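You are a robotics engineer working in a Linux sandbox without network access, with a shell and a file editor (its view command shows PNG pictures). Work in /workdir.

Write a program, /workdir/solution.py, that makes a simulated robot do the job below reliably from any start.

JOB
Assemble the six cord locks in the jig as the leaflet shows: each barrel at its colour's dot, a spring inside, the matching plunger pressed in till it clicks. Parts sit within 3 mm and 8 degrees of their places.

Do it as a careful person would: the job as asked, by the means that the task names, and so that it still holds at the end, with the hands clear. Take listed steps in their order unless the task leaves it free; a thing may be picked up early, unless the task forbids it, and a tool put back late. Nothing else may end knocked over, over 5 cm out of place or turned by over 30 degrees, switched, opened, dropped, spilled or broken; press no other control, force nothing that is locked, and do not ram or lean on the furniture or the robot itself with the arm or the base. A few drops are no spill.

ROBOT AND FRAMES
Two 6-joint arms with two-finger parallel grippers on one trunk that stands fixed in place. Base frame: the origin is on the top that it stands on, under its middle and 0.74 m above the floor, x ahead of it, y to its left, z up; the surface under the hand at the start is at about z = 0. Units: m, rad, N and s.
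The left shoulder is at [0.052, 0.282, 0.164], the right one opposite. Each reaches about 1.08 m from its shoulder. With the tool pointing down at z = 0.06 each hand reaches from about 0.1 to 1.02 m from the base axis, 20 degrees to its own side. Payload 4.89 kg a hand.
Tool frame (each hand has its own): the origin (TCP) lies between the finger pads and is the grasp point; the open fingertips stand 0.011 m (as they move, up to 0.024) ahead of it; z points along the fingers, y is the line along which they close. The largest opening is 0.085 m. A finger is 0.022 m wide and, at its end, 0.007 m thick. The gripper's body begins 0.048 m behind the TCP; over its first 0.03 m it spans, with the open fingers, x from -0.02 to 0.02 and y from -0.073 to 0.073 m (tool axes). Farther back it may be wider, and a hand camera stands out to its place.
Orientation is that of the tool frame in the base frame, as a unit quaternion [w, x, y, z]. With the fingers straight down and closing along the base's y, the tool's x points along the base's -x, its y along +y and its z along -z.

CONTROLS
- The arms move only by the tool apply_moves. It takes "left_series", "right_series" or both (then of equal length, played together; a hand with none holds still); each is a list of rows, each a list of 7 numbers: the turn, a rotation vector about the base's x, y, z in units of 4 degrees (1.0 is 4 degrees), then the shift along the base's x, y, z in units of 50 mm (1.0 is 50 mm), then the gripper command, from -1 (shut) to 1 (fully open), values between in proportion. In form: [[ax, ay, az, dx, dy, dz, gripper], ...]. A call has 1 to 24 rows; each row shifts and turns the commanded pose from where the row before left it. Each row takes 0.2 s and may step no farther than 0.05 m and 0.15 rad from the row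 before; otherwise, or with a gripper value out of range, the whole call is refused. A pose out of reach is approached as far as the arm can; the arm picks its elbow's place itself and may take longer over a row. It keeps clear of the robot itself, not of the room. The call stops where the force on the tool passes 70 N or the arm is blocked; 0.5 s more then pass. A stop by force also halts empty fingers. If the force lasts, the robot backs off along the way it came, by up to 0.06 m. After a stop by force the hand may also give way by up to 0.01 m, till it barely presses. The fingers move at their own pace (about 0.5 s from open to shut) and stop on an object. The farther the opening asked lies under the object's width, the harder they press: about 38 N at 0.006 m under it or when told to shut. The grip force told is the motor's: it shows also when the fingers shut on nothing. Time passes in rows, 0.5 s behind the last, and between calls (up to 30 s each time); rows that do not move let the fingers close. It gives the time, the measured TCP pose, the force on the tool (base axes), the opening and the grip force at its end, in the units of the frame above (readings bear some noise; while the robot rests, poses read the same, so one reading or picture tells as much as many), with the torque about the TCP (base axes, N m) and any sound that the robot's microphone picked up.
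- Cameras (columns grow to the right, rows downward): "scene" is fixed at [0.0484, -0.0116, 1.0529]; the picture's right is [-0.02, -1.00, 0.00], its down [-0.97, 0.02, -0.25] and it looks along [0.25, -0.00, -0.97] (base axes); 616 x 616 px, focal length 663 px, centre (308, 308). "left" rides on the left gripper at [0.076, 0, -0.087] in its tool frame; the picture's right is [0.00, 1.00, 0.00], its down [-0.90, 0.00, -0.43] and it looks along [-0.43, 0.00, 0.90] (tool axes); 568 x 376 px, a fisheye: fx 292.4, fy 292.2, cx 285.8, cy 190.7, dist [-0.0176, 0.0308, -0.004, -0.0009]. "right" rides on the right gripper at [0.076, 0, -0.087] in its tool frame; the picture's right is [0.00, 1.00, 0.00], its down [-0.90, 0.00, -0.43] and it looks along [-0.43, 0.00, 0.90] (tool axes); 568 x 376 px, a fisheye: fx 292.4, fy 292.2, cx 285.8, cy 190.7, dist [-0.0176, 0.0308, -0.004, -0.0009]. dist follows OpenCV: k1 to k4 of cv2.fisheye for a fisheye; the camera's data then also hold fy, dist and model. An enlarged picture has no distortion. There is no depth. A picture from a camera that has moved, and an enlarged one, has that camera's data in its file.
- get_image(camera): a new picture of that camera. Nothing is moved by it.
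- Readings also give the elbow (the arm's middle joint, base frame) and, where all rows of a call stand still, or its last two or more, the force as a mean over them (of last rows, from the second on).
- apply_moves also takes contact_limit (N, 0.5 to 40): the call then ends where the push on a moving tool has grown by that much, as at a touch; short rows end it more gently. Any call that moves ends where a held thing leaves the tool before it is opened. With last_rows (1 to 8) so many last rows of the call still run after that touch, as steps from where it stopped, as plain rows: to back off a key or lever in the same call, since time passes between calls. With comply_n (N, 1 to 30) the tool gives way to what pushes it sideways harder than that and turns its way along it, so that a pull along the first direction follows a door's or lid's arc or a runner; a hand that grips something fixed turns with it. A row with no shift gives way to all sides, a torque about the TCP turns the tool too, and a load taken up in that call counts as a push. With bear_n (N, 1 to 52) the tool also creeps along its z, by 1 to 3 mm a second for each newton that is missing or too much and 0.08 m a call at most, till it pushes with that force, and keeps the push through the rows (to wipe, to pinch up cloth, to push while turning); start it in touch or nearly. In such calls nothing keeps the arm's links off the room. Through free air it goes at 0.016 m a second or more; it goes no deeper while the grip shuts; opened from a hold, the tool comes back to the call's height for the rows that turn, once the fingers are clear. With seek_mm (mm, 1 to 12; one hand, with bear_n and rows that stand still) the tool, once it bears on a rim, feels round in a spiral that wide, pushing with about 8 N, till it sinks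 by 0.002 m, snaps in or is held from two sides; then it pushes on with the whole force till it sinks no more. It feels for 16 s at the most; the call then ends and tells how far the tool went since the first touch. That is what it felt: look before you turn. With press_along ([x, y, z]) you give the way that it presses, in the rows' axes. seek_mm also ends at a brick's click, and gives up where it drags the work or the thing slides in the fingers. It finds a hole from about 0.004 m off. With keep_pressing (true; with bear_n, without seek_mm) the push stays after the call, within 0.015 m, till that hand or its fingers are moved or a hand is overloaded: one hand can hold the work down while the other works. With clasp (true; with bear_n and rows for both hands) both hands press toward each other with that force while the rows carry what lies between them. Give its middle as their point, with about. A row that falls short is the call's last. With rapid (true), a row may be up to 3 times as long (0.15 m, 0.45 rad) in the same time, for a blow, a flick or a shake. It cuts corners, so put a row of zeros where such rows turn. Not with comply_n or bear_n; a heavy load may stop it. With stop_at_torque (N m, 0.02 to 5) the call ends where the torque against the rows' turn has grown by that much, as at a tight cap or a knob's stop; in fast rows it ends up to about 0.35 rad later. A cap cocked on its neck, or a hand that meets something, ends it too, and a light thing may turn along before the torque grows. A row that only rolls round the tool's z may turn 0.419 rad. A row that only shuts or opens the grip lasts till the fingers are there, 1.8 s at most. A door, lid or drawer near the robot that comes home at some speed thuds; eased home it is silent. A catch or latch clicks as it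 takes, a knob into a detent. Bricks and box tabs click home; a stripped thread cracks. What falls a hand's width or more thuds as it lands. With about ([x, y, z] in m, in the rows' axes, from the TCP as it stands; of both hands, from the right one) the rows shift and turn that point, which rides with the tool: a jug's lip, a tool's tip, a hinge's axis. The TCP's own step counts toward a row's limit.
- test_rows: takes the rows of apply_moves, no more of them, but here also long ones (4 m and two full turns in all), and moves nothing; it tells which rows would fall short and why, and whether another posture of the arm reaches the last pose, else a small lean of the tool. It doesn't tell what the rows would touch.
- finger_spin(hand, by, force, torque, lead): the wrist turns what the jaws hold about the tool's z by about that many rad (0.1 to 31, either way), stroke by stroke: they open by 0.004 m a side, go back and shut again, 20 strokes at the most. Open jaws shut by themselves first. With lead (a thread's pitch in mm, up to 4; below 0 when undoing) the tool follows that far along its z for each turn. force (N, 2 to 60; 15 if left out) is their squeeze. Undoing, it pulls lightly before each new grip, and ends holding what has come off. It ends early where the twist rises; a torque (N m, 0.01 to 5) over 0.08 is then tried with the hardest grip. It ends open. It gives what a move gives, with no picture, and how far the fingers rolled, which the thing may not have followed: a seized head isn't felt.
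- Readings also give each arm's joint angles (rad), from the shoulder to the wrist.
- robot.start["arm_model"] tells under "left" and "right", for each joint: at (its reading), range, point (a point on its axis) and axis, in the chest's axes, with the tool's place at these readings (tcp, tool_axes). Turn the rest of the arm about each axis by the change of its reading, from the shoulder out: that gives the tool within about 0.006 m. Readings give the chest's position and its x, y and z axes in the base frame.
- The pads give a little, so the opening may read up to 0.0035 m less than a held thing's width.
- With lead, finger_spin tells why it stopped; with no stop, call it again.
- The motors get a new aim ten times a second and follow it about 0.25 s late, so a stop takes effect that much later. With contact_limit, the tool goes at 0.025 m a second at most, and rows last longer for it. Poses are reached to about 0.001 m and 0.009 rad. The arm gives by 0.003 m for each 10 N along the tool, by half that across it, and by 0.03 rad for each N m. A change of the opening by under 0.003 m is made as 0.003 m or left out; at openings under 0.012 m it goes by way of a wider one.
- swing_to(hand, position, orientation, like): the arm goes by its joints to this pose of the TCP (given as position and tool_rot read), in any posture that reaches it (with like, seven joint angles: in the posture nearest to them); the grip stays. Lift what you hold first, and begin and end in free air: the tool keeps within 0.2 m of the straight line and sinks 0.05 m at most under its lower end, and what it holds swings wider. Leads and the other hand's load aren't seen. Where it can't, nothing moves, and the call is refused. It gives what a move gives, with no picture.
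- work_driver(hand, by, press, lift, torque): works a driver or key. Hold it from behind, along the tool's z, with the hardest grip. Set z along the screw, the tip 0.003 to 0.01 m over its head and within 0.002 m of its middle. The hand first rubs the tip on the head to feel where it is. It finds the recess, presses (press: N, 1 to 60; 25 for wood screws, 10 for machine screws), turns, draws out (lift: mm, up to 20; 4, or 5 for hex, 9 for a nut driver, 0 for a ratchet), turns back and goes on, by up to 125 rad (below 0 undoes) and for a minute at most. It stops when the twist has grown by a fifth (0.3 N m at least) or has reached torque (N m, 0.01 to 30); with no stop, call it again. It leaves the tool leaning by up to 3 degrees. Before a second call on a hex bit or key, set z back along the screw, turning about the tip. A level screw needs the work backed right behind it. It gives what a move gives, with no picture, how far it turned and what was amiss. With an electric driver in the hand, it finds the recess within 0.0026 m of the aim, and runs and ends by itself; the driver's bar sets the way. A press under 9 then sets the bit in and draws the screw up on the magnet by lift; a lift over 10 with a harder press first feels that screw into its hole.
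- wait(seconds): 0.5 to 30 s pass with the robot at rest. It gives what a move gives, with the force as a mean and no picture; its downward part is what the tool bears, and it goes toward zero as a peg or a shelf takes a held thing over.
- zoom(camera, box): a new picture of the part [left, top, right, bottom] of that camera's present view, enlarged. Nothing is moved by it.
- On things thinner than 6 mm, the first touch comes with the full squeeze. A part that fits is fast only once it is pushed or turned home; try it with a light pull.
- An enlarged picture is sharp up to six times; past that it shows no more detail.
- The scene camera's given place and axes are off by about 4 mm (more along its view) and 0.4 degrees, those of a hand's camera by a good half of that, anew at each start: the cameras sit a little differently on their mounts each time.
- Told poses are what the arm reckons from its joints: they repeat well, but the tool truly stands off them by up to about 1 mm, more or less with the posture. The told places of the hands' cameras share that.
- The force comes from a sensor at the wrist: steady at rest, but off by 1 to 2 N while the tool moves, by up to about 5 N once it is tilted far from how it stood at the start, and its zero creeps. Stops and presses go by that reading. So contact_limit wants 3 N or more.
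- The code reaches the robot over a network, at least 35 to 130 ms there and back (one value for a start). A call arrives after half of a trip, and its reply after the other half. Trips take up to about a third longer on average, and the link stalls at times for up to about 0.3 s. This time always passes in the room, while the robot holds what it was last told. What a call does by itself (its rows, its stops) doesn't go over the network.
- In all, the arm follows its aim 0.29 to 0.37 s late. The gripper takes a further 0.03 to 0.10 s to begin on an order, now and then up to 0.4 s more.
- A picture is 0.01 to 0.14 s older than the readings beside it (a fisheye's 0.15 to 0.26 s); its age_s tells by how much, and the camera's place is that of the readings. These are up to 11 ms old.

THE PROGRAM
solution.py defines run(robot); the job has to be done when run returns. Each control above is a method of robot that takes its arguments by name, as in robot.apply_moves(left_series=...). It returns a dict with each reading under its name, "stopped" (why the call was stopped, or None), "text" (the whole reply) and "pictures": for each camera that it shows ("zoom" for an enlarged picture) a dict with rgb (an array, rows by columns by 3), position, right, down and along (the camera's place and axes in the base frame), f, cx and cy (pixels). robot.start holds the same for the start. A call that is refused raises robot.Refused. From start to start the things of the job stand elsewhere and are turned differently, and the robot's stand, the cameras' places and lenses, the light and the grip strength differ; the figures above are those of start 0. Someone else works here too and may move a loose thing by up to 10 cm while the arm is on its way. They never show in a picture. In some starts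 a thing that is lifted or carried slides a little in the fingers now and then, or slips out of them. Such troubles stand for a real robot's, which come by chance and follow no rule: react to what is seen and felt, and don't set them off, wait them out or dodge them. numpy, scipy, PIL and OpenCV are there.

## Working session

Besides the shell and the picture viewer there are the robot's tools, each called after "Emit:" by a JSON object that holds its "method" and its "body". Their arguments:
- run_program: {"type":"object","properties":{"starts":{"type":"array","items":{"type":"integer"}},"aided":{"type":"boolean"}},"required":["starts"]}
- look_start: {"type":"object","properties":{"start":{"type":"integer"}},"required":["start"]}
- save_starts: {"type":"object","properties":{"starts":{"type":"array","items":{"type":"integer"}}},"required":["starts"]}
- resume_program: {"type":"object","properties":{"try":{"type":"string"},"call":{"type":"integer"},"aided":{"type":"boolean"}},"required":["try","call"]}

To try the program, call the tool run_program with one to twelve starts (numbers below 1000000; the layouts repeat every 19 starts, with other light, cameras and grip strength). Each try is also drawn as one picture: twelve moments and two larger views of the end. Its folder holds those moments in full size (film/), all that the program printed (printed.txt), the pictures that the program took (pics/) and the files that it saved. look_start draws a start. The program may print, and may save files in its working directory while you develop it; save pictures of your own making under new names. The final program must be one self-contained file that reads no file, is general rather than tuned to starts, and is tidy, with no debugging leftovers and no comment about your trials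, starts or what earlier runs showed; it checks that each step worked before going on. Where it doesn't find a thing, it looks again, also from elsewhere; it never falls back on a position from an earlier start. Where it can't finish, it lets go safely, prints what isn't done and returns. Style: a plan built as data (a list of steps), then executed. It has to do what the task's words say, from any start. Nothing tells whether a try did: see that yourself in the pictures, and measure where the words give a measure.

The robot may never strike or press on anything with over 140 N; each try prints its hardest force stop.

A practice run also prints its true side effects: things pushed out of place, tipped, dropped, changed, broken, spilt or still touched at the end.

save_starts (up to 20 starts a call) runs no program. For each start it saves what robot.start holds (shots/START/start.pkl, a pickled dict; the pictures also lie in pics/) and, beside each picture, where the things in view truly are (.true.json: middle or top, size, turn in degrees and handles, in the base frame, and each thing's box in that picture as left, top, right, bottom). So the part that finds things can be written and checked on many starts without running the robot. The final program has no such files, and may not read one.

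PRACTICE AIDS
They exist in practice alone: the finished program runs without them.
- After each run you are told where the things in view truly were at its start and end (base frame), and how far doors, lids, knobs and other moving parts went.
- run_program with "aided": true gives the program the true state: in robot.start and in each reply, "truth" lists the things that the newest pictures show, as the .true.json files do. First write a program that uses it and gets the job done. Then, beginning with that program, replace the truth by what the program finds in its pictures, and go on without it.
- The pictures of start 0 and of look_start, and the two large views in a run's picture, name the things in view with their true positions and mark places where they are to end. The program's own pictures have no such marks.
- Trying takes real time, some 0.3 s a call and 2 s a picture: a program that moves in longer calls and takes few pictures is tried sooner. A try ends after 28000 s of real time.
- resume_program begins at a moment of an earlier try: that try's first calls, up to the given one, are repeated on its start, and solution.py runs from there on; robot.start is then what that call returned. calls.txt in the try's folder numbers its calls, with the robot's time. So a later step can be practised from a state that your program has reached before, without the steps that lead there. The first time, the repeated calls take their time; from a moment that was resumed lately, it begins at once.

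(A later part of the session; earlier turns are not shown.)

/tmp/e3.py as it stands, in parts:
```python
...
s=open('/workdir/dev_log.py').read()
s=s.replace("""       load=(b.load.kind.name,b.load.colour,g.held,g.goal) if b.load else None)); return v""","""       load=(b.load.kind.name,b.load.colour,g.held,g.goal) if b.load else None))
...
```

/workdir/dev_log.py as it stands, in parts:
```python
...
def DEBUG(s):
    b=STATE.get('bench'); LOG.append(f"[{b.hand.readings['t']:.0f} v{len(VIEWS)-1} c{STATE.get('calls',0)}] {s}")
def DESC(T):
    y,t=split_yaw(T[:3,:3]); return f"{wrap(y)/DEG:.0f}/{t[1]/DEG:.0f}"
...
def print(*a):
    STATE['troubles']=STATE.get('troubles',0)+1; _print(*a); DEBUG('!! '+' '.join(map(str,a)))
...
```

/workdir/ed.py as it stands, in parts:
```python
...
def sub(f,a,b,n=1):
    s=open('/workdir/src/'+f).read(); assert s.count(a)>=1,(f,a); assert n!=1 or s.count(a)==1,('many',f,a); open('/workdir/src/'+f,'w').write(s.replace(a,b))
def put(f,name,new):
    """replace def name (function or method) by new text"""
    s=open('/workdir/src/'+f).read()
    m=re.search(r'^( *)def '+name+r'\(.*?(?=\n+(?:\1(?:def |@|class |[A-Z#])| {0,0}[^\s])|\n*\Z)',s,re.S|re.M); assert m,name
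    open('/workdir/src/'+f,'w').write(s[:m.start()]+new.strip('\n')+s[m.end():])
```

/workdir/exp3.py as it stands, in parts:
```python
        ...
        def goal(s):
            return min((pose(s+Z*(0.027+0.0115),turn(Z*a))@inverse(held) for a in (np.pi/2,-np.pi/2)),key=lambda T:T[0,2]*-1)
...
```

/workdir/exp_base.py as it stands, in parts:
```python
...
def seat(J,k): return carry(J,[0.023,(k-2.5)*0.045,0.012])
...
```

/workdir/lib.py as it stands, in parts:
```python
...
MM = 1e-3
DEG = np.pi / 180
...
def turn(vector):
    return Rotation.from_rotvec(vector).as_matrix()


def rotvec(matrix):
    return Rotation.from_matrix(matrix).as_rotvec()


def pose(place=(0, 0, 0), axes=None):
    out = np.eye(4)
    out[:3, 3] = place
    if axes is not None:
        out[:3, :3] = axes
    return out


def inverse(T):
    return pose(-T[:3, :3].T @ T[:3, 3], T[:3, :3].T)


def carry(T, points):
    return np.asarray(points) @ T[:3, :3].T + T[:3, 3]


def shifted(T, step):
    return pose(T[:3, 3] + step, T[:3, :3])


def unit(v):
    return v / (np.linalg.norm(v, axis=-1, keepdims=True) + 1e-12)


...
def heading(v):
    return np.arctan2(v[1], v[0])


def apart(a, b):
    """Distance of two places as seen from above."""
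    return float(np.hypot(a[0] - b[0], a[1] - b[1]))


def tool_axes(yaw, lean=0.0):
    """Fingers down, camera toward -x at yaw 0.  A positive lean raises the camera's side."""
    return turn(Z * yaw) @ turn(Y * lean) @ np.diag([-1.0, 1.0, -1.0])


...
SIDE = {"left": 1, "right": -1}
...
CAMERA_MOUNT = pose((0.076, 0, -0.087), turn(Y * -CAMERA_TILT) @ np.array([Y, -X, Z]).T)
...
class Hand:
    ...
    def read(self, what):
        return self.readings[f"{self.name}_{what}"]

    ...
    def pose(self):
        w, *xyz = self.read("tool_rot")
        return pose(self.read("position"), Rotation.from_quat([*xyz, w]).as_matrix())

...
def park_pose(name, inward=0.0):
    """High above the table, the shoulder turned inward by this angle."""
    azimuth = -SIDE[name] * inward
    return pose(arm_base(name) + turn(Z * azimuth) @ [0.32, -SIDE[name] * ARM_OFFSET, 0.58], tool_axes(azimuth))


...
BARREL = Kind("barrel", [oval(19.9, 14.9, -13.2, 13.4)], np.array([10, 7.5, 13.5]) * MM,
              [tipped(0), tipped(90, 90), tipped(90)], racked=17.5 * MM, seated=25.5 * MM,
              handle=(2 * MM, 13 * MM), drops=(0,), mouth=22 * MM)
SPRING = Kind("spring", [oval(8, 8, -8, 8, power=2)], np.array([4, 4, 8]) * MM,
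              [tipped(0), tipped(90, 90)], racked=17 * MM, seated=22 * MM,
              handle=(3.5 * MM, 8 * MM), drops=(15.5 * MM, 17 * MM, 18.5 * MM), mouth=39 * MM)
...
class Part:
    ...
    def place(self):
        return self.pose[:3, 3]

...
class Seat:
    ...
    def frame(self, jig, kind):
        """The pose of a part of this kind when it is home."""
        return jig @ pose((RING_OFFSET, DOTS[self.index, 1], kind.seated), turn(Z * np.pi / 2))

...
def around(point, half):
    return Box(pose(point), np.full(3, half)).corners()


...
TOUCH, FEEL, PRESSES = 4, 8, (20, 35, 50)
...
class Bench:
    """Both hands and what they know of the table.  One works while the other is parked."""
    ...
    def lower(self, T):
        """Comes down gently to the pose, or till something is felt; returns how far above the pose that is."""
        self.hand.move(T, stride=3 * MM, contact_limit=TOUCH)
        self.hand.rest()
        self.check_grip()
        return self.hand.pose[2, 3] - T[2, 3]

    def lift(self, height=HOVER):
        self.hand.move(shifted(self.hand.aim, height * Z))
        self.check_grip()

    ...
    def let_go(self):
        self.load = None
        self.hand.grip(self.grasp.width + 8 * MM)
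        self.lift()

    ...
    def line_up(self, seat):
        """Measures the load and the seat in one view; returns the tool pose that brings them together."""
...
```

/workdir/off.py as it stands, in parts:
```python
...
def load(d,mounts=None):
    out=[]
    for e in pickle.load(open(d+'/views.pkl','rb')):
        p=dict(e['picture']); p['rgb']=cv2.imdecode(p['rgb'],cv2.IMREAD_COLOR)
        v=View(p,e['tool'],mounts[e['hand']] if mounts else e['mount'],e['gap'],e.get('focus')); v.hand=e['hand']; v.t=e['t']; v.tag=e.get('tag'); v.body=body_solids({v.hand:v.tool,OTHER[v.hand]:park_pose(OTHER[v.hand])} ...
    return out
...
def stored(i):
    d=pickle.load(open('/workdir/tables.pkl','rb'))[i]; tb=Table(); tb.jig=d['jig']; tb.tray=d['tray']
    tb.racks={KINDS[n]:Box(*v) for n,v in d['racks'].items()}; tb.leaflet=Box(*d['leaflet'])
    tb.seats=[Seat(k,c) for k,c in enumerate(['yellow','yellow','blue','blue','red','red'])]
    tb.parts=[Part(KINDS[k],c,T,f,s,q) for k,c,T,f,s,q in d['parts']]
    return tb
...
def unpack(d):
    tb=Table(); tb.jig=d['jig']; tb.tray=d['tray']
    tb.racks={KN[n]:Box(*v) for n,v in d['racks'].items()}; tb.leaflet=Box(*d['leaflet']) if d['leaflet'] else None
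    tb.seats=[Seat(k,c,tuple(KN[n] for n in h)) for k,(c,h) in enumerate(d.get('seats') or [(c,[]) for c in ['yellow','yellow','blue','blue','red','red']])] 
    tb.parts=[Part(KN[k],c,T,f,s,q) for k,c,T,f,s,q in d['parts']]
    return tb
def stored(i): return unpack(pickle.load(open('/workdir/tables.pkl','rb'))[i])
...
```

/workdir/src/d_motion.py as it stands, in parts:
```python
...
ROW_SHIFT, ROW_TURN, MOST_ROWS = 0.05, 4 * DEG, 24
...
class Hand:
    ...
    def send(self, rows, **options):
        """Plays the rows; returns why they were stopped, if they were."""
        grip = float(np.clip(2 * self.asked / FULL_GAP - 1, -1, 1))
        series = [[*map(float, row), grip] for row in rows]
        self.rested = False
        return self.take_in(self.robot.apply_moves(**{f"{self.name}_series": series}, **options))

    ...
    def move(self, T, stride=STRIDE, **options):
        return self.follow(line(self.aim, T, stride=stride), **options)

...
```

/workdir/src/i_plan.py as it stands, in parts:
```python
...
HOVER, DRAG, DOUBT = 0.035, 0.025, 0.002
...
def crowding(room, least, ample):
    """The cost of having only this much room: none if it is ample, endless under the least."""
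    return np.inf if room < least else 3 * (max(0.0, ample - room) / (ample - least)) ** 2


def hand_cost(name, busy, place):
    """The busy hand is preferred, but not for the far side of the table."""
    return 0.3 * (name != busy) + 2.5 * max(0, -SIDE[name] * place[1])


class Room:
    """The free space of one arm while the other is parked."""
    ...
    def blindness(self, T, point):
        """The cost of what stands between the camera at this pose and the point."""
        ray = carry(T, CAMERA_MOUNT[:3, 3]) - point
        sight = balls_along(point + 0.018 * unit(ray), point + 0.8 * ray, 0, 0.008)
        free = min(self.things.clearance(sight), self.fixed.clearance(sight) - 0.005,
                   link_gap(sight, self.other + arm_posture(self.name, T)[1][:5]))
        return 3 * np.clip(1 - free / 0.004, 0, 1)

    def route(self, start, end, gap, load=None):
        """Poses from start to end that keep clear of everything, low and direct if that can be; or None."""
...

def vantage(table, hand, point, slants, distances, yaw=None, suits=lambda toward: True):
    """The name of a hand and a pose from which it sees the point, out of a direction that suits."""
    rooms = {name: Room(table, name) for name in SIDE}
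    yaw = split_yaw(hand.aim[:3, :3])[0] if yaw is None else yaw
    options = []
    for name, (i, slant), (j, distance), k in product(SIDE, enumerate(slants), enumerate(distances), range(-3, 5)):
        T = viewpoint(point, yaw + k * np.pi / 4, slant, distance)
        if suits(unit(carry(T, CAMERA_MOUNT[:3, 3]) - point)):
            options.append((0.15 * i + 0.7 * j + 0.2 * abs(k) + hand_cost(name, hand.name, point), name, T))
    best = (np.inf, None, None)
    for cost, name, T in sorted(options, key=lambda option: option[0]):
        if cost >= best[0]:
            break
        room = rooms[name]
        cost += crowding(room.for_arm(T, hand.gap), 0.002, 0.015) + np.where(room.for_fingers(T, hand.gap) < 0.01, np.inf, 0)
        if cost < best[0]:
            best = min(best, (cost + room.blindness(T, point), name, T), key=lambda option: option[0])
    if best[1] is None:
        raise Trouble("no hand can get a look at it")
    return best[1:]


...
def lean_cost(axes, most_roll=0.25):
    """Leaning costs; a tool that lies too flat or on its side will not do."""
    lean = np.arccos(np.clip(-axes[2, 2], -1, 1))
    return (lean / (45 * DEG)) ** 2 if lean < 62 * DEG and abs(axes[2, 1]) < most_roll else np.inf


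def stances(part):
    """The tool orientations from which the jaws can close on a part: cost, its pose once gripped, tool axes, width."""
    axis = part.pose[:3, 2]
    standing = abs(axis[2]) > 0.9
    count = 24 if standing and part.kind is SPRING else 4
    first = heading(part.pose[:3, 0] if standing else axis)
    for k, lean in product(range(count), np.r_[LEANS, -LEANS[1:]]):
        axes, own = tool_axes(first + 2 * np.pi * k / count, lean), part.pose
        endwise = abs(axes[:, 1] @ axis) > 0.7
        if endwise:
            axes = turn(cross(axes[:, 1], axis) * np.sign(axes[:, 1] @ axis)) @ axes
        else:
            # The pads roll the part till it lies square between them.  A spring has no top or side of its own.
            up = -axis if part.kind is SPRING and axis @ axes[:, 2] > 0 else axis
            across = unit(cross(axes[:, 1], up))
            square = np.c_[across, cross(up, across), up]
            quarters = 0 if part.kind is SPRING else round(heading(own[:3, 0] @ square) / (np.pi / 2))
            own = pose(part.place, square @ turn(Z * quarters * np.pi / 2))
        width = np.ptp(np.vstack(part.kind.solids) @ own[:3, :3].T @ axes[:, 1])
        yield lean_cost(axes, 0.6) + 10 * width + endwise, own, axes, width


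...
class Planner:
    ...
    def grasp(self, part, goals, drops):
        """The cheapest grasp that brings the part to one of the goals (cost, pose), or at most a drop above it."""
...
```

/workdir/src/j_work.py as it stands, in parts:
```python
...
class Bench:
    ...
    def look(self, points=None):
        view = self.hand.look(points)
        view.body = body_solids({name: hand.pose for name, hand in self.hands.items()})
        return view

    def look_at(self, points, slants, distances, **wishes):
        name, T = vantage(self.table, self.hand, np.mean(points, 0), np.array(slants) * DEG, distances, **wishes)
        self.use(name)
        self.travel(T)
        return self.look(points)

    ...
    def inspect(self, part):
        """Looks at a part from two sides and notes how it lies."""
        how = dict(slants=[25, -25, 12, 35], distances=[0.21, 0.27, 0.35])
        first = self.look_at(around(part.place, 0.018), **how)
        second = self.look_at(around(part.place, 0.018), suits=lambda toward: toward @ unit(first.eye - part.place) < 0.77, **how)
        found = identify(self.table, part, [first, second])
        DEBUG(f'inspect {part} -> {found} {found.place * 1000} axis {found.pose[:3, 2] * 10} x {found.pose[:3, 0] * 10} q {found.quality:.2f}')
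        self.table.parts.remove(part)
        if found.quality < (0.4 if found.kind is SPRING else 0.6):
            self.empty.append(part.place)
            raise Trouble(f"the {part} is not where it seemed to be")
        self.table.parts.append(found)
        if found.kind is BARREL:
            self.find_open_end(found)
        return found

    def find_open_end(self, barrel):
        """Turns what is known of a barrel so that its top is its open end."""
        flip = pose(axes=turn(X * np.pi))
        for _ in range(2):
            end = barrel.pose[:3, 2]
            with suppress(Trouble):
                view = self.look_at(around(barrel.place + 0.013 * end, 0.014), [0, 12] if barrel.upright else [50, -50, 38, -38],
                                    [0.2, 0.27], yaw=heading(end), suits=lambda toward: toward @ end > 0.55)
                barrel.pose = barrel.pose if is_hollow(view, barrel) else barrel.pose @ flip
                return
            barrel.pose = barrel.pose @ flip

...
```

```bash
cd /workdir && cat dev_log.py dev_drop.py off.py ed.py sumlog.sh showlog.sh t17.py t18.py t16.py; ls runs | tail -50 | tr '\n' ' '
```

```text
import pickle,sys,time,traceback
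np.set_printoptions(precision=1,suppress=True,linewidth=200)
MAXCALLS=1300; MAXTROUBLES=9; VIEWS=[]; LOG=[]; STATE={}
def DEBUG(s):
    b=STATE.get('bench'); LOG.append(f"[{b.hand.readings['t']:.0f} v{len(VIEWS)-1} c{STATE.get('calls',0)}] {s}")
def DESC(T):
    y,t=split_yaw(T[:3,:3]); return f"{wrap(y)/DEG:.0f}/{t[1]/DEG:.0f}"
_print=print
def print(*a):
    STATE['troubles']=STATE.get('troubles',0)+1; _print(*a); DEBUG('!! '+' '.join(map(str,a)))
_init=Bench.__init__
class _Robot:
    def __init__(s,r): s.r=r; s.start=r.start; s.Refused=r.Refused
    def __getattr__(s,n):
        def f(**k):
            STATE['calls']=STATE.get('calls',0)+1
            if STATE['calls']>MAXCALLS or STATE.get('troubles',0)>MAXTROUBLES: raise RuntimeError('dev guard')
            r=getattr(s.r,n)(**k); STATE['text']=r.get('text') if n=='apply_moves' else STATE.get('text'); STATE['truth']=r.get('truth') if r.get('pictures') else STATE.get('truth')
            if r.get('heard') or (r.get('stopped') and 'as much as was asked' not in r['stopped']): DEBUG(f">> {n} heard={r.get('heard')} stopped={(r.get('stopped') or '').split(';')[0][-90:]}")
            return r
        return f
def _new(self,robot): _init(self,_Robot(robot)); STATE['bench']=self
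Bench.__init__=_new
def pack(tb):
    return dict(jig=tb.jig,tray=tb.tray,racks={k.name:(b.frame,b.half) for k,b in tb.racks.items()},leaflet=(tb.leaflet.frame,tb.leaflet.half) if tb.leaflet else None,
      parts=[(p.kind.name,p.colour,p.pose,p.floor,p.sure,p.quality) for p in tb.parts],seats=[(s.colour,[k.name for k in s.holds]) for s in tb.seats])
_look=Hand.look
def _logged(self,points=None):
    v=_look(self,points); b=STATE['bench']; f=sys._getframe(1); names=[]
    while f: names.append(f.f_code.co_name); f=f.f_back
    tag=[n for n in names if n not in('look','look_at','tile')][0]
    g=b.grasp
    VIEWS.append(dict(hand=self.name,picture={k:(x if k!='rgb' else cv2.imencode('.png',x)[1]) for k,x in v.picture.items()},tool=v.tool,mount=v.mount,gap=v.gap,focus=v.focus,tag=tag,t=self.readings['t'],table=pack(b.table),truth=STATE.get('truth'),
       load=(b.load.kind.name,b.load.colour,g.held,g.goal) if b.load else None))
    T=STATE.get('truth') or []
    if T and b.load:
        P=v.tool@g.held; t=min(T,key=lambda t:np.linalg.norm(t['centre']-P[:3,3]))
        DEBUG(f"TRUE held {t['name']} {(t['centre']-P[:3,3])*1000} tilt {t.get('tilt')} yaw {t.get('yaw')}")
    elif T and tag in('look_into',):
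        DEBUG('TRUE '+'; '.join(f"{t['name']} {np.round(np.array(t['centre'])*1000).astype(int)} y{t.get('yaw')} t{t.get('tilt')}" for t in T if apart(t['centre'],v.focus)<0.012))
    return v
Hand.look=_logged
_run=run
def run(robot):
    t0=time.time()
    try: _run(robot)
    except Exception: LOG.append(traceback.format_exc()); _print(traceback.format_exc()[-900:])
    LOG.append(f'real {time.time()-t0:.0f} cpu {time.process_time():.0f}')
    pickle.dump(VIEWS,open('views.pkl','wb')); open('log.txt','w').write('\n'.join(LOG)+'\n')

MAXTROUBLES=30; MAXCALLS=2200; DROP_P=0.22; MOST_DROPS=5
_follow=Hand.follow
def _dropping(self,poses,**o):
    b=STATE['bench']
    if 'rng' not in STATE: STATE['rng']=np.random.default_rng(int(abs(self.lens['f']*1e4+self.readings['left_position'][0]*1e6))); STATE['drops']=0
    r=STATE['rng']
    if b.load and not o and len(poses)>3 and STATE['drops']<MOST_DROPS and r.random()<DROP_P:
        k=int(r.integers(1,len(poses))); STATE['drops']+=1
        _follow(self,poses[:k]); a=self.asked
        DEBUG(f'DROP {b.load} at {self.pose[:3,3]*1000}')
        self.asked=b.grasp.width+0.005
        _follow(self,poses[k:k+2]); self.asked=a
        if poses[k+2:]: return _follow(self,poses[k+2:])
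        self.send([[0]*6]); return
    return _follow(self,poses,**o)
Hand.follow=_dropping
import os; os.environ['OMP_NUM_THREADS']='1'; os.environ['OPENBLAS_NUM_THREADS']='1'
import glob,pickle,json,time,sys
exec(compile(''.join(open(f).read() for f in sorted(glob.glob('/workdir/src/[a-z]_*.py'))),'lib.py','exec'))
open('/workdir/lib.py','w').write(''.join(open(f).read() for f in sorted(glob.glob('/workdir/src/[a-z]_*.py'))))
np.set_printoptions(precision=3,suppress=True,linewidth=160)
SURVEYS={int(d.split('start')[1])%19:d for d in sorted(glob.glob('/workdir/runs/008_*')+glob.glob('/workdir/runs/009_*')+glob.glob('/workdir/runs/010_*'))}
def load(d,mounts=None):
    out=[]
    for e in pickle.load(open(d+'/views.pkl','rb')):
        p=dict(e['picture']); p['rgb']=cv2.imdecode(p['rgb'],cv2.IMREAD_COLOR)
        v=View(p,e['tool'],mounts[e['hand']] if mounts else e['mount'],e['gap'],e.get('focus')); v.hand=e['hand']; v.t=e['t']; v.tag=e.get('tag'); v.body=body_solids({v.hand:v.tool,OTHER[v.hand]:park_pose(OTHER[v.hand])}); out.append(v)
    return out
def remount(v,mount):
    w=View(v.picture,v.tool,mount,v.gap,v.focus); w.hand=v.hand; w.t=v.t; w.tag=v.tag; w.body=v.body; return w
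def truth(i):
    seen={}
    for c in ['scene','left','right']:
        for t in json.load(open(f'/workdir/shots/{i}/pics/000_{c}.true.json'))['things']:
            seen[(t['name'],tuple(t['centre']))]=t
    return list(seen.values())
def show(ims,cols=4,size=None,out='/workdir/v/a.png'):
    ims=[np.dstack([i]*3) if i.ndim==2 else i for i in ims]
    ims=[np.clip(i,0,255).astype(np.uint8) for i in ims]
    if size: ims=[cv2.resize(i,None,fx=size/i.shape[1],fy=size/i.shape[1],interpolation=cv2.INTER_AREA if size<i.shape[1] else cv2.INTER_CUBIC) for i in ims]
    H=max(i.shape[0] for i in ims); W=max(i.shape[1] for i in ims)
    G=np.zeros(((len(ims)+cols-1)//cols*H,cols*W,3),np.uint8)
    for k,i in enumerate(ims): G[k//cols*H:k//cols*H+i.shape[0],k%cols*W:k%cols*W+i.shape[1]]=i
    cv2.imwrite(out,G[...,::-1])
def drawn(v,solids,im=None,col=(0,255,0)):
    im=v.rgb.copy() if im is None else im
    for s in solids:
        h=cv2.convexHull(np.clip(v.project(s),-2e4,2e4).astype(np.float32)); cv2.polylines(im,[np.round(h*8).astype(np.int32)],True,col,1,cv2.LINE_AA,3)
    return im
def label(im,s,at=(4,14),col=(255,0,255)):
    cv2.putText(im,str(s),(int(at[0]),int(at[1])),0,0.45,col,1,cv2.LINE_AA); return im
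def load_cal(d):
    V=load(d); M={}
    for v in V:
        if v.warp is None and v.picture['f']<520 and v.gap>0.08: M[v.hand]=measure_mount(v)[0]
    return [remount(v,M[v.hand]) for v in V]
def old_views(tag,run='runs/006_start15'):
    out=[]
    for e in pickle.load(open(run+'/log.pkl','rb')):
        if e['tag']==tag:
            p=e['pic']; h=e['cam']
            told=Rotation.from_matrix(np.c_[p["right"],p["down"],p["along"]]).as_matrix()
            off={'right':(-4.2,-2.0,4.4),'left':(0.8,1.8,1.3)}[h]; rot={'right':(0.0045,-0.001,0.0017),'left':(0,0,0)}[h]
            m=pose(CAMERA_MOUNT[:3,3]+np.array(off)*MM,CAMERA_MOUNT[:3,:3]@turn(rot))
            out.append(View(p,pose(e['read'][h+'_position'],told@CAMERA_MOUNT[:3,:3].T),m,e['read'][h+'_finger_gap']))
    return out
def ortho(v,T,z,ext,res=0.25*MM):
    xs=np.arange(ext[0],ext[1],res); ys=np.arange(ext[2],ext[3],res)
    P=carry(T,np.stack([*np.meshgrid(xs,ys,indexing='ij'),np.full((len(xs),len(ys)),z)],-1))
    return v.sample(v.rgb,v.project(P))
def surveyed(i):
    A=load_cal(SURVEYS[i]); V=[v for v in A if v.warp is None and v.picture['f']>700]
    tb=Table(); tb.find_leaflet([v for v in A if v.warp is not None]); tb.jig=tb.find_jig(V); tb.find_racks(V); tb.find_tray(V)
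    for v in V: tb.notice(v)
    return tb,A,V
def merged_truth(i):
    out=[]
    for t in truth(i):
        if not any(np.linalg.norm(np.subtract(t['centre'],o['centre']))<0.003 for o in out): out.append(t)
    return out
KINDS={k.name:k for k in (BARREL,SPRING,PLUNGER)}
def stored(i):
    d=pickle.load(open('/workdir/tables.pkl','rb'))[i]; tb=Table(); tb.jig=d['jig']; tb.tray=d['tray']
    tb.racks={KINDS[n]:Box(*v) for n,v in d['racks'].items()}; tb.leaflet=Box(*d['leaflet'])
    tb.seats=[Seat(k,c) for k,c in enumerate(['yellow','yellow','blue','blue','red','red'])]
    tb.parts=[Part(KINDS[k],c,T,f,s,q) for k,c,T,f,s,q in d['parts']]
    return tb
def plan_view(tb,res=1.6*MM):
    im=np.full((int(0.75/res),int(1.2/res),3),235,np.uint8)
    px=lambda p:np.round(np.c_[(0.6-p[:,1])/res,(0.68-p[:,0])/res]).astype(np.int32)
    def poly(p,c): cv2.fillConvexPoly(im,cv2.convexHull(px(p)),c)
    for b in [tb.leaflet]: poly(b.corners(),(255,255,255))
    for b in tb.racks.values(): poly(b.corners(),(200,160,110))
    for b in tb.tray_boxes()[:1]+tb.jig_boxes()[:2]: poly(b.corners(),(160,160,170))
    for b in tb.rings(): poly(b.corners(),(60,60,60))
    for n in SIDE: cv2.circle(im,tuple(px(arm_base(n)[None])[0]),int(0.075/res),(120,170,220),-1)
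    cv2.circle(im,tuple(px(np.zeros((1,3)))[0]),int(0.05/res),(70,70,70),-1)
    for p in tb.parts:
        for s in p.solids(): poly(s,{'red':(220,0,0),'blue':(0,0,220),'yellow':(220,190,0),'steel':(0,150,0)}[p.colour])
    return im
KINDS=(BARREL,SPRING,PLUNGER); KN={k.name:k for k in KINDS}
def DEBUG(s): print(s)
def unpack(d):
    tb=Table(); tb.jig=d['jig']; tb.tray=d['tray']
    tb.racks={KN[n]:Box(*v) for n,v in d['racks'].items()}; tb.leaflet=Box(*d['leaflet']) if d['leaflet'] else None
    tb.seats=[Seat(k,c,tuple(KN[n] for n in h)) for k,(c,h) in enumerate(d.get('seats') or [(c,[]) for c in ['yellow','yellow','blue','blue','red','red']])] 
    tb.parts=[Part(KN[k],c,T,f,s,q) for k,c,T,f,s,q in d['parts']]
    return tb
def stored(i): return unpack(pickle.load(open('/workdir/tables.pkl','rb'))[i])
def loadrun(d):
    d=d if d.startswith('/') or d.startswith('runs') else sorted(glob.glob(f'/workdir/runs/*_start{d}'))[-1]
    V=load(d)
    for v,e in zip(V,pickle.load(open(d+'/views.pkl','rb'))): v.table=unpack(e['table']); v.truth=e['truth']; v.load=e['load']
    return V
import re
def sub(f,a,b,n=1):
    s=open('/workdir/src/'+f).read(); assert s.count(a)>=1,(f,a); assert n!=1 or s.count(a)==1,('many',f,a); open('/workdir/src/'+f,'w').write(s.replace(a,b))
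def put(f,name,new):
    """replace def name (function or method) by new text"""
    s=open('/workdir/src/'+f).read()
    m=re.search(r'^( *)def '+name+r'\(.*?(?=\n+(?:\1(?:def |@|class |[A-Z#])| {0,0}[^\s])|\n*\Z)',s,re.S|re.M); assert m,name
    open('/workdir/src/'+f,'w').write(s[:m.start()]+new.strip('\n')+s[m.end():])
#!/bin/bash
# sumlog.sh RUN: the notable lines of each start's log
for d in runs/$1_start*; do echo "== $d"; grep -E "!!|>>|DROP|SHORT|settle|drag|STAGE|weak|search|hollow|Error|real |sought" $d/log.txt | grep -vE "heard=snap stopped=$|it sank and bears|heard=snap.*stopped=$" | cut -c1-${2:-150}; done
#!/bin/bash
# showlog.sh RUN_startN 'sed range' : condensed log
grep -vE "^\S+ \S+ \S+ (top |content|seat |held|TRUE held|mount|jig|press|lower|grip|weak|search|refit .*q (0\.[89]|1)|>> )" runs/$1/log.txt | grep -v "^left_\|^right_" | sed -n "$2" | sed -E 's/ +/ /g; s/\[ /[/g; s/set the //; s/ racks 2 tray True//' | cut -c1-${3:-140}
exec(open('off.py').read())
def DEBUG(s): pass
out=[]
for d in sorted(glob.glob('runs/030_*')):
    E=pickle.load(open(d+'/views.pkl','rb')); seen=Counter()
    for k,e in enumerate(E):
        if e['tag'] not in('survey','search') or not e['truth'] or e['table']['jig'] is None: continue
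        for t in e['truth']:
            if 'spring' in t['name'] and 'holder' not in t['name'] and (t.get('tilt') or 0)%180>30 and (t.get('tilt') or 0)<150:
                key=(tuple(np.round(t['centre'],2)),e['tag'])
                p=dict(e['picture']); p['rgb']=cv2.imdecode(p['rgb'],cv2.IMREAD_COLOR)
                v=View(p,e['tool'],e['mount'],e['gap'],e['focus'])
                if seen[key]>=2 or not v.shows(v.project(np.array(t['centre'])),30): continue
                seen[key]+=1; out.append((d,k,e,t))
pickle.dump(out,open('/tmp/lying.pkl','wb')); print(len(out))
exec(open('off.py').read())
def DEBUG(s): pass
ims=[]; hit=Counter()
for d,k,e,t in pickle.load(open('/tmp/lying.pkl','rb')):
    p=dict(e['picture']); p['rgb']=cv2.imdecode(p['rgb'],cv2.IMREAD_COLOR); v=View(p,e['tool'],e['mount'],e['gap'],e['focus']); tb=unpack(e['table'])
    v.body=body_solids({e['hand']:v.tool,OTHER[e['hand']]:park_pose(OTHER[e['hand']])})
    c=np.array(t['centre']); F=tb.detect(v,'steel'); ok=any(apart(f.place,c)<0.012 for f in F); hit[e['tag'],ok]+=1
    s,h=tb.evidence(v,'steel'); x,y=v.project(c); r=0.018*v.scale(c); M=np.array([[60/r,0,60-x*60/r],[0,60/r,60-y*60/r]])
    a=cv2.warpAffine(v.rgb,M,(120,120),flags=cv2.INTER_CUBIC); b=cv2.warpAffine(np.dstack([s*255,s*255,np.maximum(s,h*.5)*255]).astype(np.uint8),M,(120,120))
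    ims.append(label(np.hstack([a,b]).copy(),f"{d[-2:]}/{k} {e['tag'][:3]} {'OK' if ok else 'miss'} n{len(F)}",col=(0,255,0) if ok else (255,0,255)))
print(hit); show(ims[:48],6)
import re,glob
from collections import Counter
n=Counter(); rows=[]
for f in sorted(glob.glob('runs/02[2349]*/log.txt')+glob.glob('runs/030*/log.txt')):
    L=open(f).read().split('\n'); cur={}
    for i,l in enumerate(L):
        if m:=re.search(r'(\w+) for \d at .* c[\d.]+ (\S+)>(\S+)',l): cur={'kind':m[1],'lean':m[3].split('/')[1]}
        if m:=re.search(r'grip gap \S+ of (\S+)',l): cur['w']=round(float(m[1]))
        if m:=re.search(r'TRUE held.*tilt (\S+) yaw (\S+)',l): cur['tilt']=m[1]; cur['yaw']=(float(m[2])%180-90) if m[2]!='None' else 0
        if m:=re.search(r'lower short (\S+) of',l):
            cur['short']=float(m[1]); key=(cur['kind'],cur.get('w'),abs(int(cur['lean']))>25); n[key,cur['short']>2]+=1
            if cur['short']>2:
                s=next((x for x in L[i:i+4] if 'sought' in x),''); t=next((x for x in L[i:i+8] if 'TRUE' in x and 'held' not in x),'')
                rows.append(f"{cur['kind'][0]}{cur.get('w')} L{cur['lean']} y{cur.get('yaw',0):.0f} t{cur.get('tilt')} s{cur['short']} {re.sub(' +',' ',s.split('at ')[-1])} T{max(map(int,re.findall(r' t(\d+)',t)),default=-1)}")
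for k in sorted({k for k,_ in n}): print(k,n[k,False],n[k,True])
print(' | '.join(sorted(rows)))
010_start31 010_start32 010_start33 010_start34 010_start35 010_start36 010_start37 011_start15 012_start15 013_start15 014_start15 015_start15 016_start15 017_start15 018_start15 019_start15 020_start15 021_start0 021_start15 022_start15 022_start2 023_start39 023_start41 023_start42 023_start43 023_start44 023_start45 023_start46 023_start47 024_start47 025_start47 026_start47 027_start47 028_start47 029_start48 029_start49 029_start50 029_start51 029_start52 029_start54 029_start55 029_start56 030_start53 030_start57 030_start59 030_start60 030_start63 030_start65 030_start66 030_start71 
```

```bash
cd /workdir && cat > /tmp/e1.py <<'E'
exec(open('/workdir/ed.py').read())
sub('i_plan.py','''def vantage(table, hand, point, slants, distances, yaw=None, suits=lambda toward: True):
    """The name of a hand and a pose from which it sees the point, out of a direction that suits."""''','''def vantage(table, hand, point, slants, distances, yaw=None, aspect=lambda toward: 0):
    """The name of a hand and a pose from which it sees the point.  The aspect is the cost of looking from a direction."""''')
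sub('i_plan.py','''        if suits(unit(carry(T, CAMERA_MOUNT[:3, 3]) - point)):
            options.append((0.15 * i + 0.7 * j + 0.2 * abs(k) + hand_cost(name, hand.name, point), name, T))
''','''        cost = 0.15 * i + 0.7 * j + 0.2 * abs(k) + hand_cost(name, hand.name, point)
        options.append((cost + aspect(unit(carry(T, CAMERA_MOUNT[:3, 3]) - point)), name, T))
''')
sub('j_work.py','''        how = dict(slants=[25, -25, 12, 35], distances=[0.21, 0.27, 0.35])
        first = self.look_at(around(part.place, 0.018), **how)
        second = self.look_at(around(part.place, 0.018), suits=lambda toward: toward @ unit(first.eye - part.place) < 0.77, **how)
''','''        look = partial(self.look_at, around(part.place, 0.018), [25, -25, 12, 35, -35, 0], [0.21, 0.27, 0.35, 0.45])
        first = look()
        second = look(aspect=lambda toward: crowding(np.linalg.norm(toward - unit(first.eye - part.place)), 0.2, 0.7))
''')
sub('j_work.py','''[0.2, 0.27], yaw=heading(end), suits=lambda toward: toward @ end > 0.55)''','''[0.2, 0.27, 0.35], yaw=heading(end), aspect=lambda toward: crowding(toward @ end, 0.5, 0.6))''')
E
python3 /tmp/e1.py; cat > t19.py <<'E'
exec(open('off.py').read())
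class H: pass
lay=[int(a) for a in sys.argv[1:]] or range(19)
for i in lay:
    tb=stored(i); out=[]; t0=time.time()
    for p in tb.parts:
        h=H(); h.name='right'; h.aim=park_pose('right'); h.gap=0.03
        S=np.array([25,-25,12,35,-35,0])*DEG; D=[0.21,0.27,0.35,0.45]
        try:
            n,T=vantage(tb,h,p.place,S,D); e1=carry(T,CAMERA_MOUNT[:3,3]); r1=Room(tb,n).route(park_pose(n),T,h.gap)
            h.name,h.aim=n,T
            n2,T2=vantage(tb,h,p.place,S,D,aspect=lambda t:crowding(np.linalg.norm(t-unit(e1-p.place)),0.2,0.7)); e2=carry(T2,CAMERA_MOUNT[:3,3])
            r2=Room(tb,n2).route(T if n2==n else park_pose(n2),T2,h.gap)
            a=np.arccos(unit(e1-p.place)@unit(e2-p.place))/DEG; b=max(Room(tb,n).blindness(T,p.place),Room(tb,n2).blindness(T2,p.place))
            if a<33 or r1 is None or r2 is None or b>1 or np.linalg.norm(e2-p.place)>0.3: out.append(f"{p} {p.place[:2]*1000} a{a:.0f} d{np.linalg.norm(e1-p.place):.2f},{np.linalg.norm(e2-p.place):.2f} b{b:.1f} r{r1 is not None},{r2 is not None}")
            if p.kind is BARREL:
                h.name,h.aim=n2,T2
                n3,T3=vantage(tb,h,p.place+0.013*Z,np.array([0,12])*DEG,[0.2,0.27,0.35],yaw=0,aspect=lambda t:crowding(t@Z,0.5,0.6))
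                if Room(tb,n3).route(T2 if n3==n2 else park_pose(n3),T3,h.gap) is None: out.append('no route to top')
        except Trouble as e: out.append(f"{p} {p.place[:2]*1000} {e}")
    print(i,len(tb.parts),f'{time.time()-t0:.0f}s',out,flush=True)
E
(python3 t19.py 14 0 1 2 3 4 5 6 7 8 > /tmp/a.txt 2>&1 &  python3 t19.py 9 10 11 12 13 15 16 17 18 > /tmp/b.txt 2>&1; wait); cat /tmp/a.txt /tmp/b.txt | sed -E 's/ +/ /g' | cut -c1-400
```

```text
14 18 2s []
0 18 2s []
1 18 2s []
2 17 2s []
3 18 2s []
4 18 2s []
5 18 2s []
6 17 1s []
7 18 2s []
8 18 2s []
9 18 2s []
10 18 1s []
11 18 2s []
12 18 2s []
13 18 2s []
15 18 2s []
16 18 2s []
17 18 2s []
18 18 2s []
```

```bash
cd /workdir && ./showlog.sh 030_start71 '1,30p' 170; cat > t20.py <<'E'
exec(open('off.py').read())
class H: pass
E=pickle.load(open('runs/030_start71/views.pkl','rb'))
k=[i for i,e in enumerate(E) if e['tag']=='inspect'][0]
tb=unpack(E[k]['table']); p=min(tb.parts,key=lambda p:apart(p.place,E[k]['focus'])); print(k,p,p.place,p.sure,p.quality)
for name,yaw,gap in product(SIDE,np.arange(0,360,50)*DEG,(0.03,0.085)):
    h=H(); h.name=name; h.aim=pose(park_pose(name)[:3,3],tool_axes(yaw)); h.gap=gap
    S=np.array([25,-25,12,35,-35,0])*DEG; D=[0.21,0.27,0.35,0.45]
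    n,T=vantage(tb,h,p.place,S,D); e1=carry(T,CAMERA_MOUNT[:3,3]); h.name,h.aim=n,T
    n2,T2=vantage(tb,h,p.place,S,D,aspect=lambda t:crowding(np.linalg.norm(t-unit(e1-p.place)),0.2,0.7)); e2=carry(T2,CAMERA_MOUNT[:3,3])
    a=np.arccos(unit(e1-p.place)@unit(e2-p.place))/DEG; b=max(Room(tb,n).blindness(T,p.place),Room(tb,n2).blindness(T2,p.place))
    print(f"{n[0]}{n2[0]} a{a:.0f} d{np.linalg.norm(e1-p.place):.2f},{np.linalg.norm(e2-p.place):.2f} b{b:.1f}",end=' | ')
E
python3 t20.py
```

```text
[55 v14 c46] survey 10 views 18 parts lacking []
[55 v14 c46] yellow barrel for 0 at [230. 341.8 17.2] left c1.3 162/-20>0/-20 
[92 v17 c68] TRUE yellow barrel [295 -42 26] y88.0 t0
[96 v18 c71] !! barrel in seat 2: no hand can get a look at it
[99 v19 c74] !! barrel in seat 2: no hand can get a look at it
[101 v20 c77] !! barrel in seat 2: no hand can get a look at it
[104 v21 c80] !! barrel in seat 2: no hand can get a look at it
[106 v22 c83] !! barrel in seat 2: no hand can get a look at it
[109 v23 c86] !! barrel in seat 2: no hand can get a look at it
[111 v24 c89] !! barrel in seat 2: no hand can get a look at it
[114 v25 c92] !! barrel in seat 2: no hand can get a look at it
[116 v26 c95] !! barrel in seat 2: no hand can get a look at it
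[119 v27 c98] !! barrel in seat 2: no hand can get a look at it
[119 v27 c98] blue barrel for 2 at [268.1 423.3 17.2] left c1.2 -180/-10>0/-10 
[131 v28 c103] refit [-10.6 -7.9 0. ] -14 q 0.44
[131 v28 c103] !! barrel in seat 3: the blue barrel is no longer there
[172 v38 c135] survey 10 views 16 parts lacking [('spring', 'steel')]
[178 v39 c138] TRUE yellow barrel [295 -42 26] y88.0 t0
[315 v65 c221] blue barrel for 2 at [240.1 411.6 17.2] left c2.5 -18/30>0/30 
[342 v68 c241] TRUE blue barrel [295 47 26] y-90.0 t0
[342 v68 c241] blue barrel for 3 at [190.3 360.5 17.2] left c2.3 162/-30>0/-30 
[377 v71 c263] TRUE blue barrel [295 93 26] y90.0 t0
[377 v71 c263] red barrel for 4 at [226.9 441.9 17.2] left c1.7 144/-30>0/-30 
[410 v74 c284] TRUE red barrel [295 138 26] y89.0 t0
[410 v74 c284] red barrel for 5 at [249.6 382.7 17.2] left c0.9 -36/20>0/20 
[438 v77 c305] TRUE red barrel [295 182 26] y-90.0 t0
[438 v77 c305] steel spring for 0 at [112.9 211.9 8. ] left c1.2 -90/10>-90/10 
[466 v80 c326] TRUE small spring [295 -43 22] y39.0 t0; yellow barrel [295 -42 26] y88.0 t0
[466 v80 c326] steel spring for 2 at [211.8 179. 17. ] left c0.9 90/0>-90/-0 
[490 v81 c338] DROP steel spring at [280.6 69.1 96.1]
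18 yellow barrel [0.208 0.401 0.017] False 0.502424072491472
ll a35 d0.21,0.21 b0.9 | ll a35 d0.21,0.21 b0.9 | ll a35 d0.21,0.21 b0.9 | ll a35 d0.21,0.21 b0.9 | ll a42 d0.21,0.21 b0.9 | ll a35 d0.21,0.21 b0.9 | ll a42 d0.21,0.21 b0.9 | ll a42 d0.27,0.21 b0.9 | ll a42 d0.21,0.21 b0.9 | ll a35 d0.21,0.21 b0.9 | ll a35 d0.21,0.21 b0.9 | ll a35 d0.21,0.21 b0.9 | ll a35 d0.21,0.21 b0.9 | ll a35 d0.21,0.21 b0.9 | ll a35 d0.21,0.21 b0.9 | ll a35 d0.21,0.21 b0.9 | ll a35 d0.21,0.21 b0.9 | ll a35 d0.21,0.21 b0.9 | ll a35 d0.21,0.21 b0.9 | ll a35 d0.21,0.21 b0.9 | ll a42 d0.21,0.21 b0.9 | ll a35 d0.21,0.21 b0.9 | ll a42 d0.21,0.21 b0.9 | ll a42 d0.27,0.21 b0.9 | ll a42 d0.21,0.21 b0.9 | ll a35 d0.21,0.21 b0.9 | ll a35 d0.21,0.21 b0.9 | ll a35 d0.21,0.21 b0.9 | ll a35 d0.21,0.21 b0.9 | ll a35 d0.21,0.21 b0.9 | ll a35 d0.21,0.21 b0.9 | ll a35 d0.21,0.21 b0.9 | 
```

```bash
cd /workdir && python3 t16.py | cut -c1-4200
```

```text
('barrel', 15, False) 92 18
('barrel', 17, False) 0 1
('barrel', 20, False) 23 15
('barrel', 20, True) 7 9
('plunger', 15, False) 42 3
('plunger', 15, True) 4 0
('plunger', 16, True) 0 1
('plunger', 20, False) 1 2
('plunger', 20, True) 65 37
('spring', 8, False) 146 0
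('spring', 8, True) 4 0
b15 L-0 y-11 t0 s6.7 [ 0.3 0.3 -0.1] T0 | b15 L-0 y0 t0 s7.4 [-1.2 0.8 0.2] T0 | b15 L-10 y-1 t0 s6.9 [-1.2 0.2 -1.3] T0 | b15 L-10 y0 t0 s6.8 [-1. 0.3 -0. ] T0 | b15 L-10 y0 t0 s7.0 [-0.5 0. -0.1] T0 | b15 L-10 y3 t0 s6.7 [-1.6 -0.3 -0.4] T0 | b15 L-10 y6 t22 s6.1 [-0.1 -3.8 2.8] T33 | b15 L-10 y9 t1 s7.9 [-0.5 0.1 0.2] T0 | b15 L-20 y-1 t0 s7.1 [ 0.1 -1.6 -0.5] T0 | b15 L-20 y0 t0 s7.7 [-0.9 -1.3 0.1] T0 | b15 L-20 y4 t1 s7.3 [-0.8 -0.4 0.1] T0 | b15 L-20 y7 t2 s7.2 [-0.2 -1.3 0.3] T0 | b15 L0 y0 t0 s7.1 [-0.7 -0. -0.3] T0 | b15 L0 y0 t0 s7.1 [-0.8 -0.2 -0.3] T0 | b15 L0 y2 t0 s7.6 [ 0.6 -0.7 0.3] T0 | b15 L10 y-1 t0 s3.3 [ 1. -0. -0.9] T0 | b15 L10 y1 t0 s6.9 [-0.4 -0.9 -0.5] T0 | b15 L20 y1 t0 s7.7 [-1. -2. 0.2] T-1 | b17 L9 y-7 t14 s7.0 [-0.8 -4.6 2.3] T21 | b20 L-10 y-1 t0 s6.6 [-0.9 -1.2 -1.2] T0 | b20 L-10 y-9 t1 s7.2 [ 0. 0.3 -0.1] T0 | b20 L-10 y0 t0 s6.3 [ 0.6 -1.1 -0.8] T0 | b20 L-18 y11 t9 s8.3 [ 1.9 -0.6 5.1] T-1 | b20 L-18 y19 t2 s7.8 [ 1.4 -0.8 5.9] T-1 | b20 L-18 y7 t11 s7.9 [ 2.5 -1. 4.5] T19 | b20 L-20 y-11 t1 s7.7 [1.3 0.6 0.4] T0 | b20 L-20 y0 t0 s6.9 [ 1.5 -0.3 -0.2] T0 | b20 L-20 y0 t0 s6.9 [ 1.5 1.1 -0.4] T0 | b20 L-20 y0 t0 s7.2 [ 0.9 0.5 -0.1] T0 | b20 L-20 y1 t0 s6.9 [0.5 0.7 0.1] T0 | b20 L-20 y10 t1 s7.0 [ 0.4 -0.2 0.2] T0 | b20 L-20 y14 t0 s7.7 [-0.8 0.5 7.4] T-1 | b20 L-20 y9 t1 s7.1 [ 0.8 0.5 -0.3] T0 | b20 L-26 y-12 t4 s8.0 [1.6 0.8 6.1] T-1 | b20 L-26 y-14 t0 s7.2 [1.5 1.1 6.7] T-1 | b20 L-26 y-15 t1 s7.7 [-0.5 1.3 7.6] T-1 | b20 L-30 y0 t0 s7.0 [ 1.4 0.6 -0.7] T0 | b20 L-30 y0 t0 s7.5 [ 0.9 -0.1 -0.9] T0 | b20 L-40 y-10 t1 s7.8 [4.1 0.1 4.1] T23 | b20 L-45 y8 t1 s6.9 [-3.3 2.1 1.4] T21 | b20 L-55 y9 t0 s7.5 [-5.2 0.5 2.5] T28 | b20 L10 y0 t0 s6.8 [ 0.1 1. -0.4] T0 | b20 L40 y12 t4 s7.7 [-1.3 0.3 -1.1] T0 | p15 L-0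 y-10 t0 s4.5 [ 1.3 1.9 -3.3] T0 | p15 L-0 y-9 t0 s4.8 [-3.4 0.4 -3.7] T0 | p15 L0 y10 t0 s5.3 [-2.5 5. -3.1] T0 | p16 L-49 y20 t1 s6.4 [1.1 1.4 0.3] T0 | p20 L-10 y-19 t1 s5.9 [-0.2 -0.3 -2.2] T0 | p20 L-10 y17 t1 s4.8 [ 3.5 -2. -1.2] T0 | p20 L-30 y-14 t3 s11.8 [-1.5 -0.6 0.4] T0 | p20 L-30 y-19 t1 s8.8 [2.4 2.2 5.2] T-1 | p20 L-35 y-9 t0 s5.4 [ 1.9 -3.1 -4.2] T0 | p20 L-35 y13 t0 s6.2 [ 0.5 -0.1 -0.3] T0 | p20 L-40 y-10 t1 s5.3 [ 2. -0.4 -4.8] T0 | p20 L-40 y-13 t0 s5.4 [ 3.7 0.9 -5.2] T0 | p20 L-40 y-2 t0 s14.4 [-0.6 0.4 9. ] T-1 | p20 L-40 y-7 t0 s5.2 [-1.8 -2.5 -4.8] T0 | p20 L-40 y-7 t0 s5.7 [-1.8 -1.4 -5.1] T0 | p20 L-40 y-7 t5 s9.2 [3.5 5.4 9.7] T-1 | p20 L-40 y-8 t4 s8.9 [5.1 1.8 8.6] T-1 | p20 L-40 y1 t0 s5.0 [ 3. -0.9 -4.4] T0 | p20 L-40 y11 t1 s5.1 [-1.3 -0.6 -2.9] T0 | p20 L-40 y11 t1 s5.6 [ 3.3 -0.4 -1.1] T0 | p20 L-40 y11 t1 s5.6 [ 5.5 -0.7 -3. ] T0 | p20 L-40 y11 t1 s5.9 [ 1. 2. -3.5] T0 | p20 L-40 y11 t2 s5.0 [ 3.5 -0.7 -4.2] T0 | p20 L-40 y11 t2 s6.0 [ 1.7 0.4 -1.3] T0 | p20 L-40 y12 t2 s4.8 [ 0.9 0.8 -4.5] T0 | p20 L-40 y7 t1 s4.9 [ 0.1 1.8 -5.3] T0 | p20 L-40 y8 t1 s5.3 [ 2.4 -1.1 -1.1] T0 | p20 L-41 y7 t1 s8.2 [ 3.4 1.4 -1.3] T180 | p20 L-45 y-11 t0 s5.4 [-1.7 -1.9 -4.8] T0 | p20 L-45 y-8 t0 s5.3 [ 0.4 -0.8 -5.3] T0 | p20 L-50 y-7 t0 s2.9 [-0.3 0.4 -6.5] T0 | p20 L-50 y-7 t0 s4.8 [ 0.9 -0.9 -4.1] T0 | p20 L-50 y-8 t1 s5.6 [-0.2 0.6 -4.2] T0 | p20 L-50 y-9 t0 s4.1 [ 3.8 -1.5 -5.2] T0 | p20 L-60 y11 t1 s5.2 [ 3.2 3.8 -2.5] T0 | p20 L-60 y9 t0 s5.2 [-3. 2.6 -2.9] T0 | p20 L40 y-10 t0 s4.0 [-2.3 -1.5 -4.4] T0 | p20 L40 y-11 t1 s5.9 [ 3.1 2. -4.9] T0 | p20 L40 y-12 t1 s6.4 [ 4.1 1.3 -4.9] T0 | p20 L40 y-7 t1 s4.2 [ 0.7 -0.1 -5.3] T0 | p20 L40 y-7 t7 s8.3 [ 2. -2.6 0.7] T0 | p20 L40 y13 t1 s4.1 [ 4.9 -0.8 -4. ] T0 | p20 L40 y7 t1 s3.7 [ 1.6 -3. -3. ] T0
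```

```bash
cd /workdir && cat > /tmp/e2.py <<'E'
exec(open('/workdir/ed.py').read())
put('d_motion.py','bear','''
    def bear(self, force, rows, twist=0.0, **options):
        """Pushes straight down with this force while it twists.  Where that leaves the commanded pose shows after the next move."""
        self.send([[0, 0, twist / rows / ROW_TURN, 0, 0, 0]] * rows, bear_n=force, press_along=[0, 0, -1], **options)
        self.aim, self.adrift = self.pose, True
''')
sub('i_plan.py','yield lean_cost(axes, 0.6) + 10 * width + endwise, own, axes, width','''# An oval that is gripped by its narrow sides may twist, and a standing one need not be.
        yield lean_cost(axes, 0.6) + 10 * width + (endwise or standing and width > 0.017), own, axes, width''')
E
python3 /tmp/e2.py
cat > dev_twist.py <<'E'

MAXCALLS=900
_stances=stances
def stances(part):
    for c,own,axes,w in _stances(part):
        yield c+(5 if part.kind is BARREL and w<0.017 else -1 if part.kind is BARREL else 0),own,axes,w
_insert=Bench.insert
def _trial(self,seat):
    kind=self.load.kind
    if kind is SPRING: return _insert(self,seat)
    depth = kind.mouth - (self.grasp.goal[2, 3] - kind.half[2]); h=self.hand
    for yaw,dx,dy in [(11,0,0),(-11,0,0),(0,1.3,0),(0,0,-1.3),(12,-1,0.5),(-15,0.7,0.7)]:
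      for mode in ('plain','comply'):
        tool=self.line_up(seat); P=h.pose@self.grasp.held
        t=min(STATE['truth'],key=lambda t:np.linalg.norm(t['centre']-P[:3,3]))
        err=(t['yaw']-heading(seat.frame(self.table.jig,kind)[:3,0])/DEG+90)%180-90
        G=tool@self.grasp.held; G=pose(G[:3,3]+np.array([dx,dy,0])*MM,turn(Z*(yaw-err)*DEG)@G[:3,:3]); tool=G@inverse(self.grasp.held)
        h.move(shifted(tool,(depth+5*MM)*Z)); short=self.lower(tool); out=[f'{short*1000:.1f}']; t0=h.readings['t']
        if short>2*MM:
            for tw in (6,6,-18,-6):
                o=dict(comply_n=2) if mode=='comply' else {}
                about=(h.pose@self.grasp.held)[:3,3]-h.pose[:3,3]
                try: h.bear(FEEL,max(4,abs(tw)//2),tw*DEG,about=about.tolist(),**o)
                except h.robot.Refused as e: out.append(str(e)[:200]); break
                N=h.pose@self.grasp.held; d=(N-G)[:3,3]*1000; r=rotvec(N[:3,:3]@G[:3,:3].T)/DEG
                out.append(f"[{d[0]:.1f} {d[1]:.1f} z{d[2]:.1f} r{r[2]:.0f} k{np.hypot(*r[:2]):.0f} F{h.read('force')[2]:.0f}]")
                if d[2]<2: break
        DEBUG(f"TRIAL {kind.name} w{self.grasp.width*1000:.0f} {DESC(tool)} {mode} y{yaw} {dx},{dy} err{err:.0f} tilt{t.get('tilt')} : "+' '.join(out)+f" {h.readings['t']-t0:.0f}s")
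        if seat.clicked: return self.let_go()
        self.lift(HOVER-(h.pose[2,3]-tool[2,3]))
    return _insert(self,seat)
Bench.insert=_trial
_make=make_plan
def make_plan(b): return [s for s in _make(b) if 'seat' not in s.name or ('seat 3' in s.name and 'set' in s.name)]
E
./build.sh dev_log.py dev_twist.py
```

```text
(no output)
```

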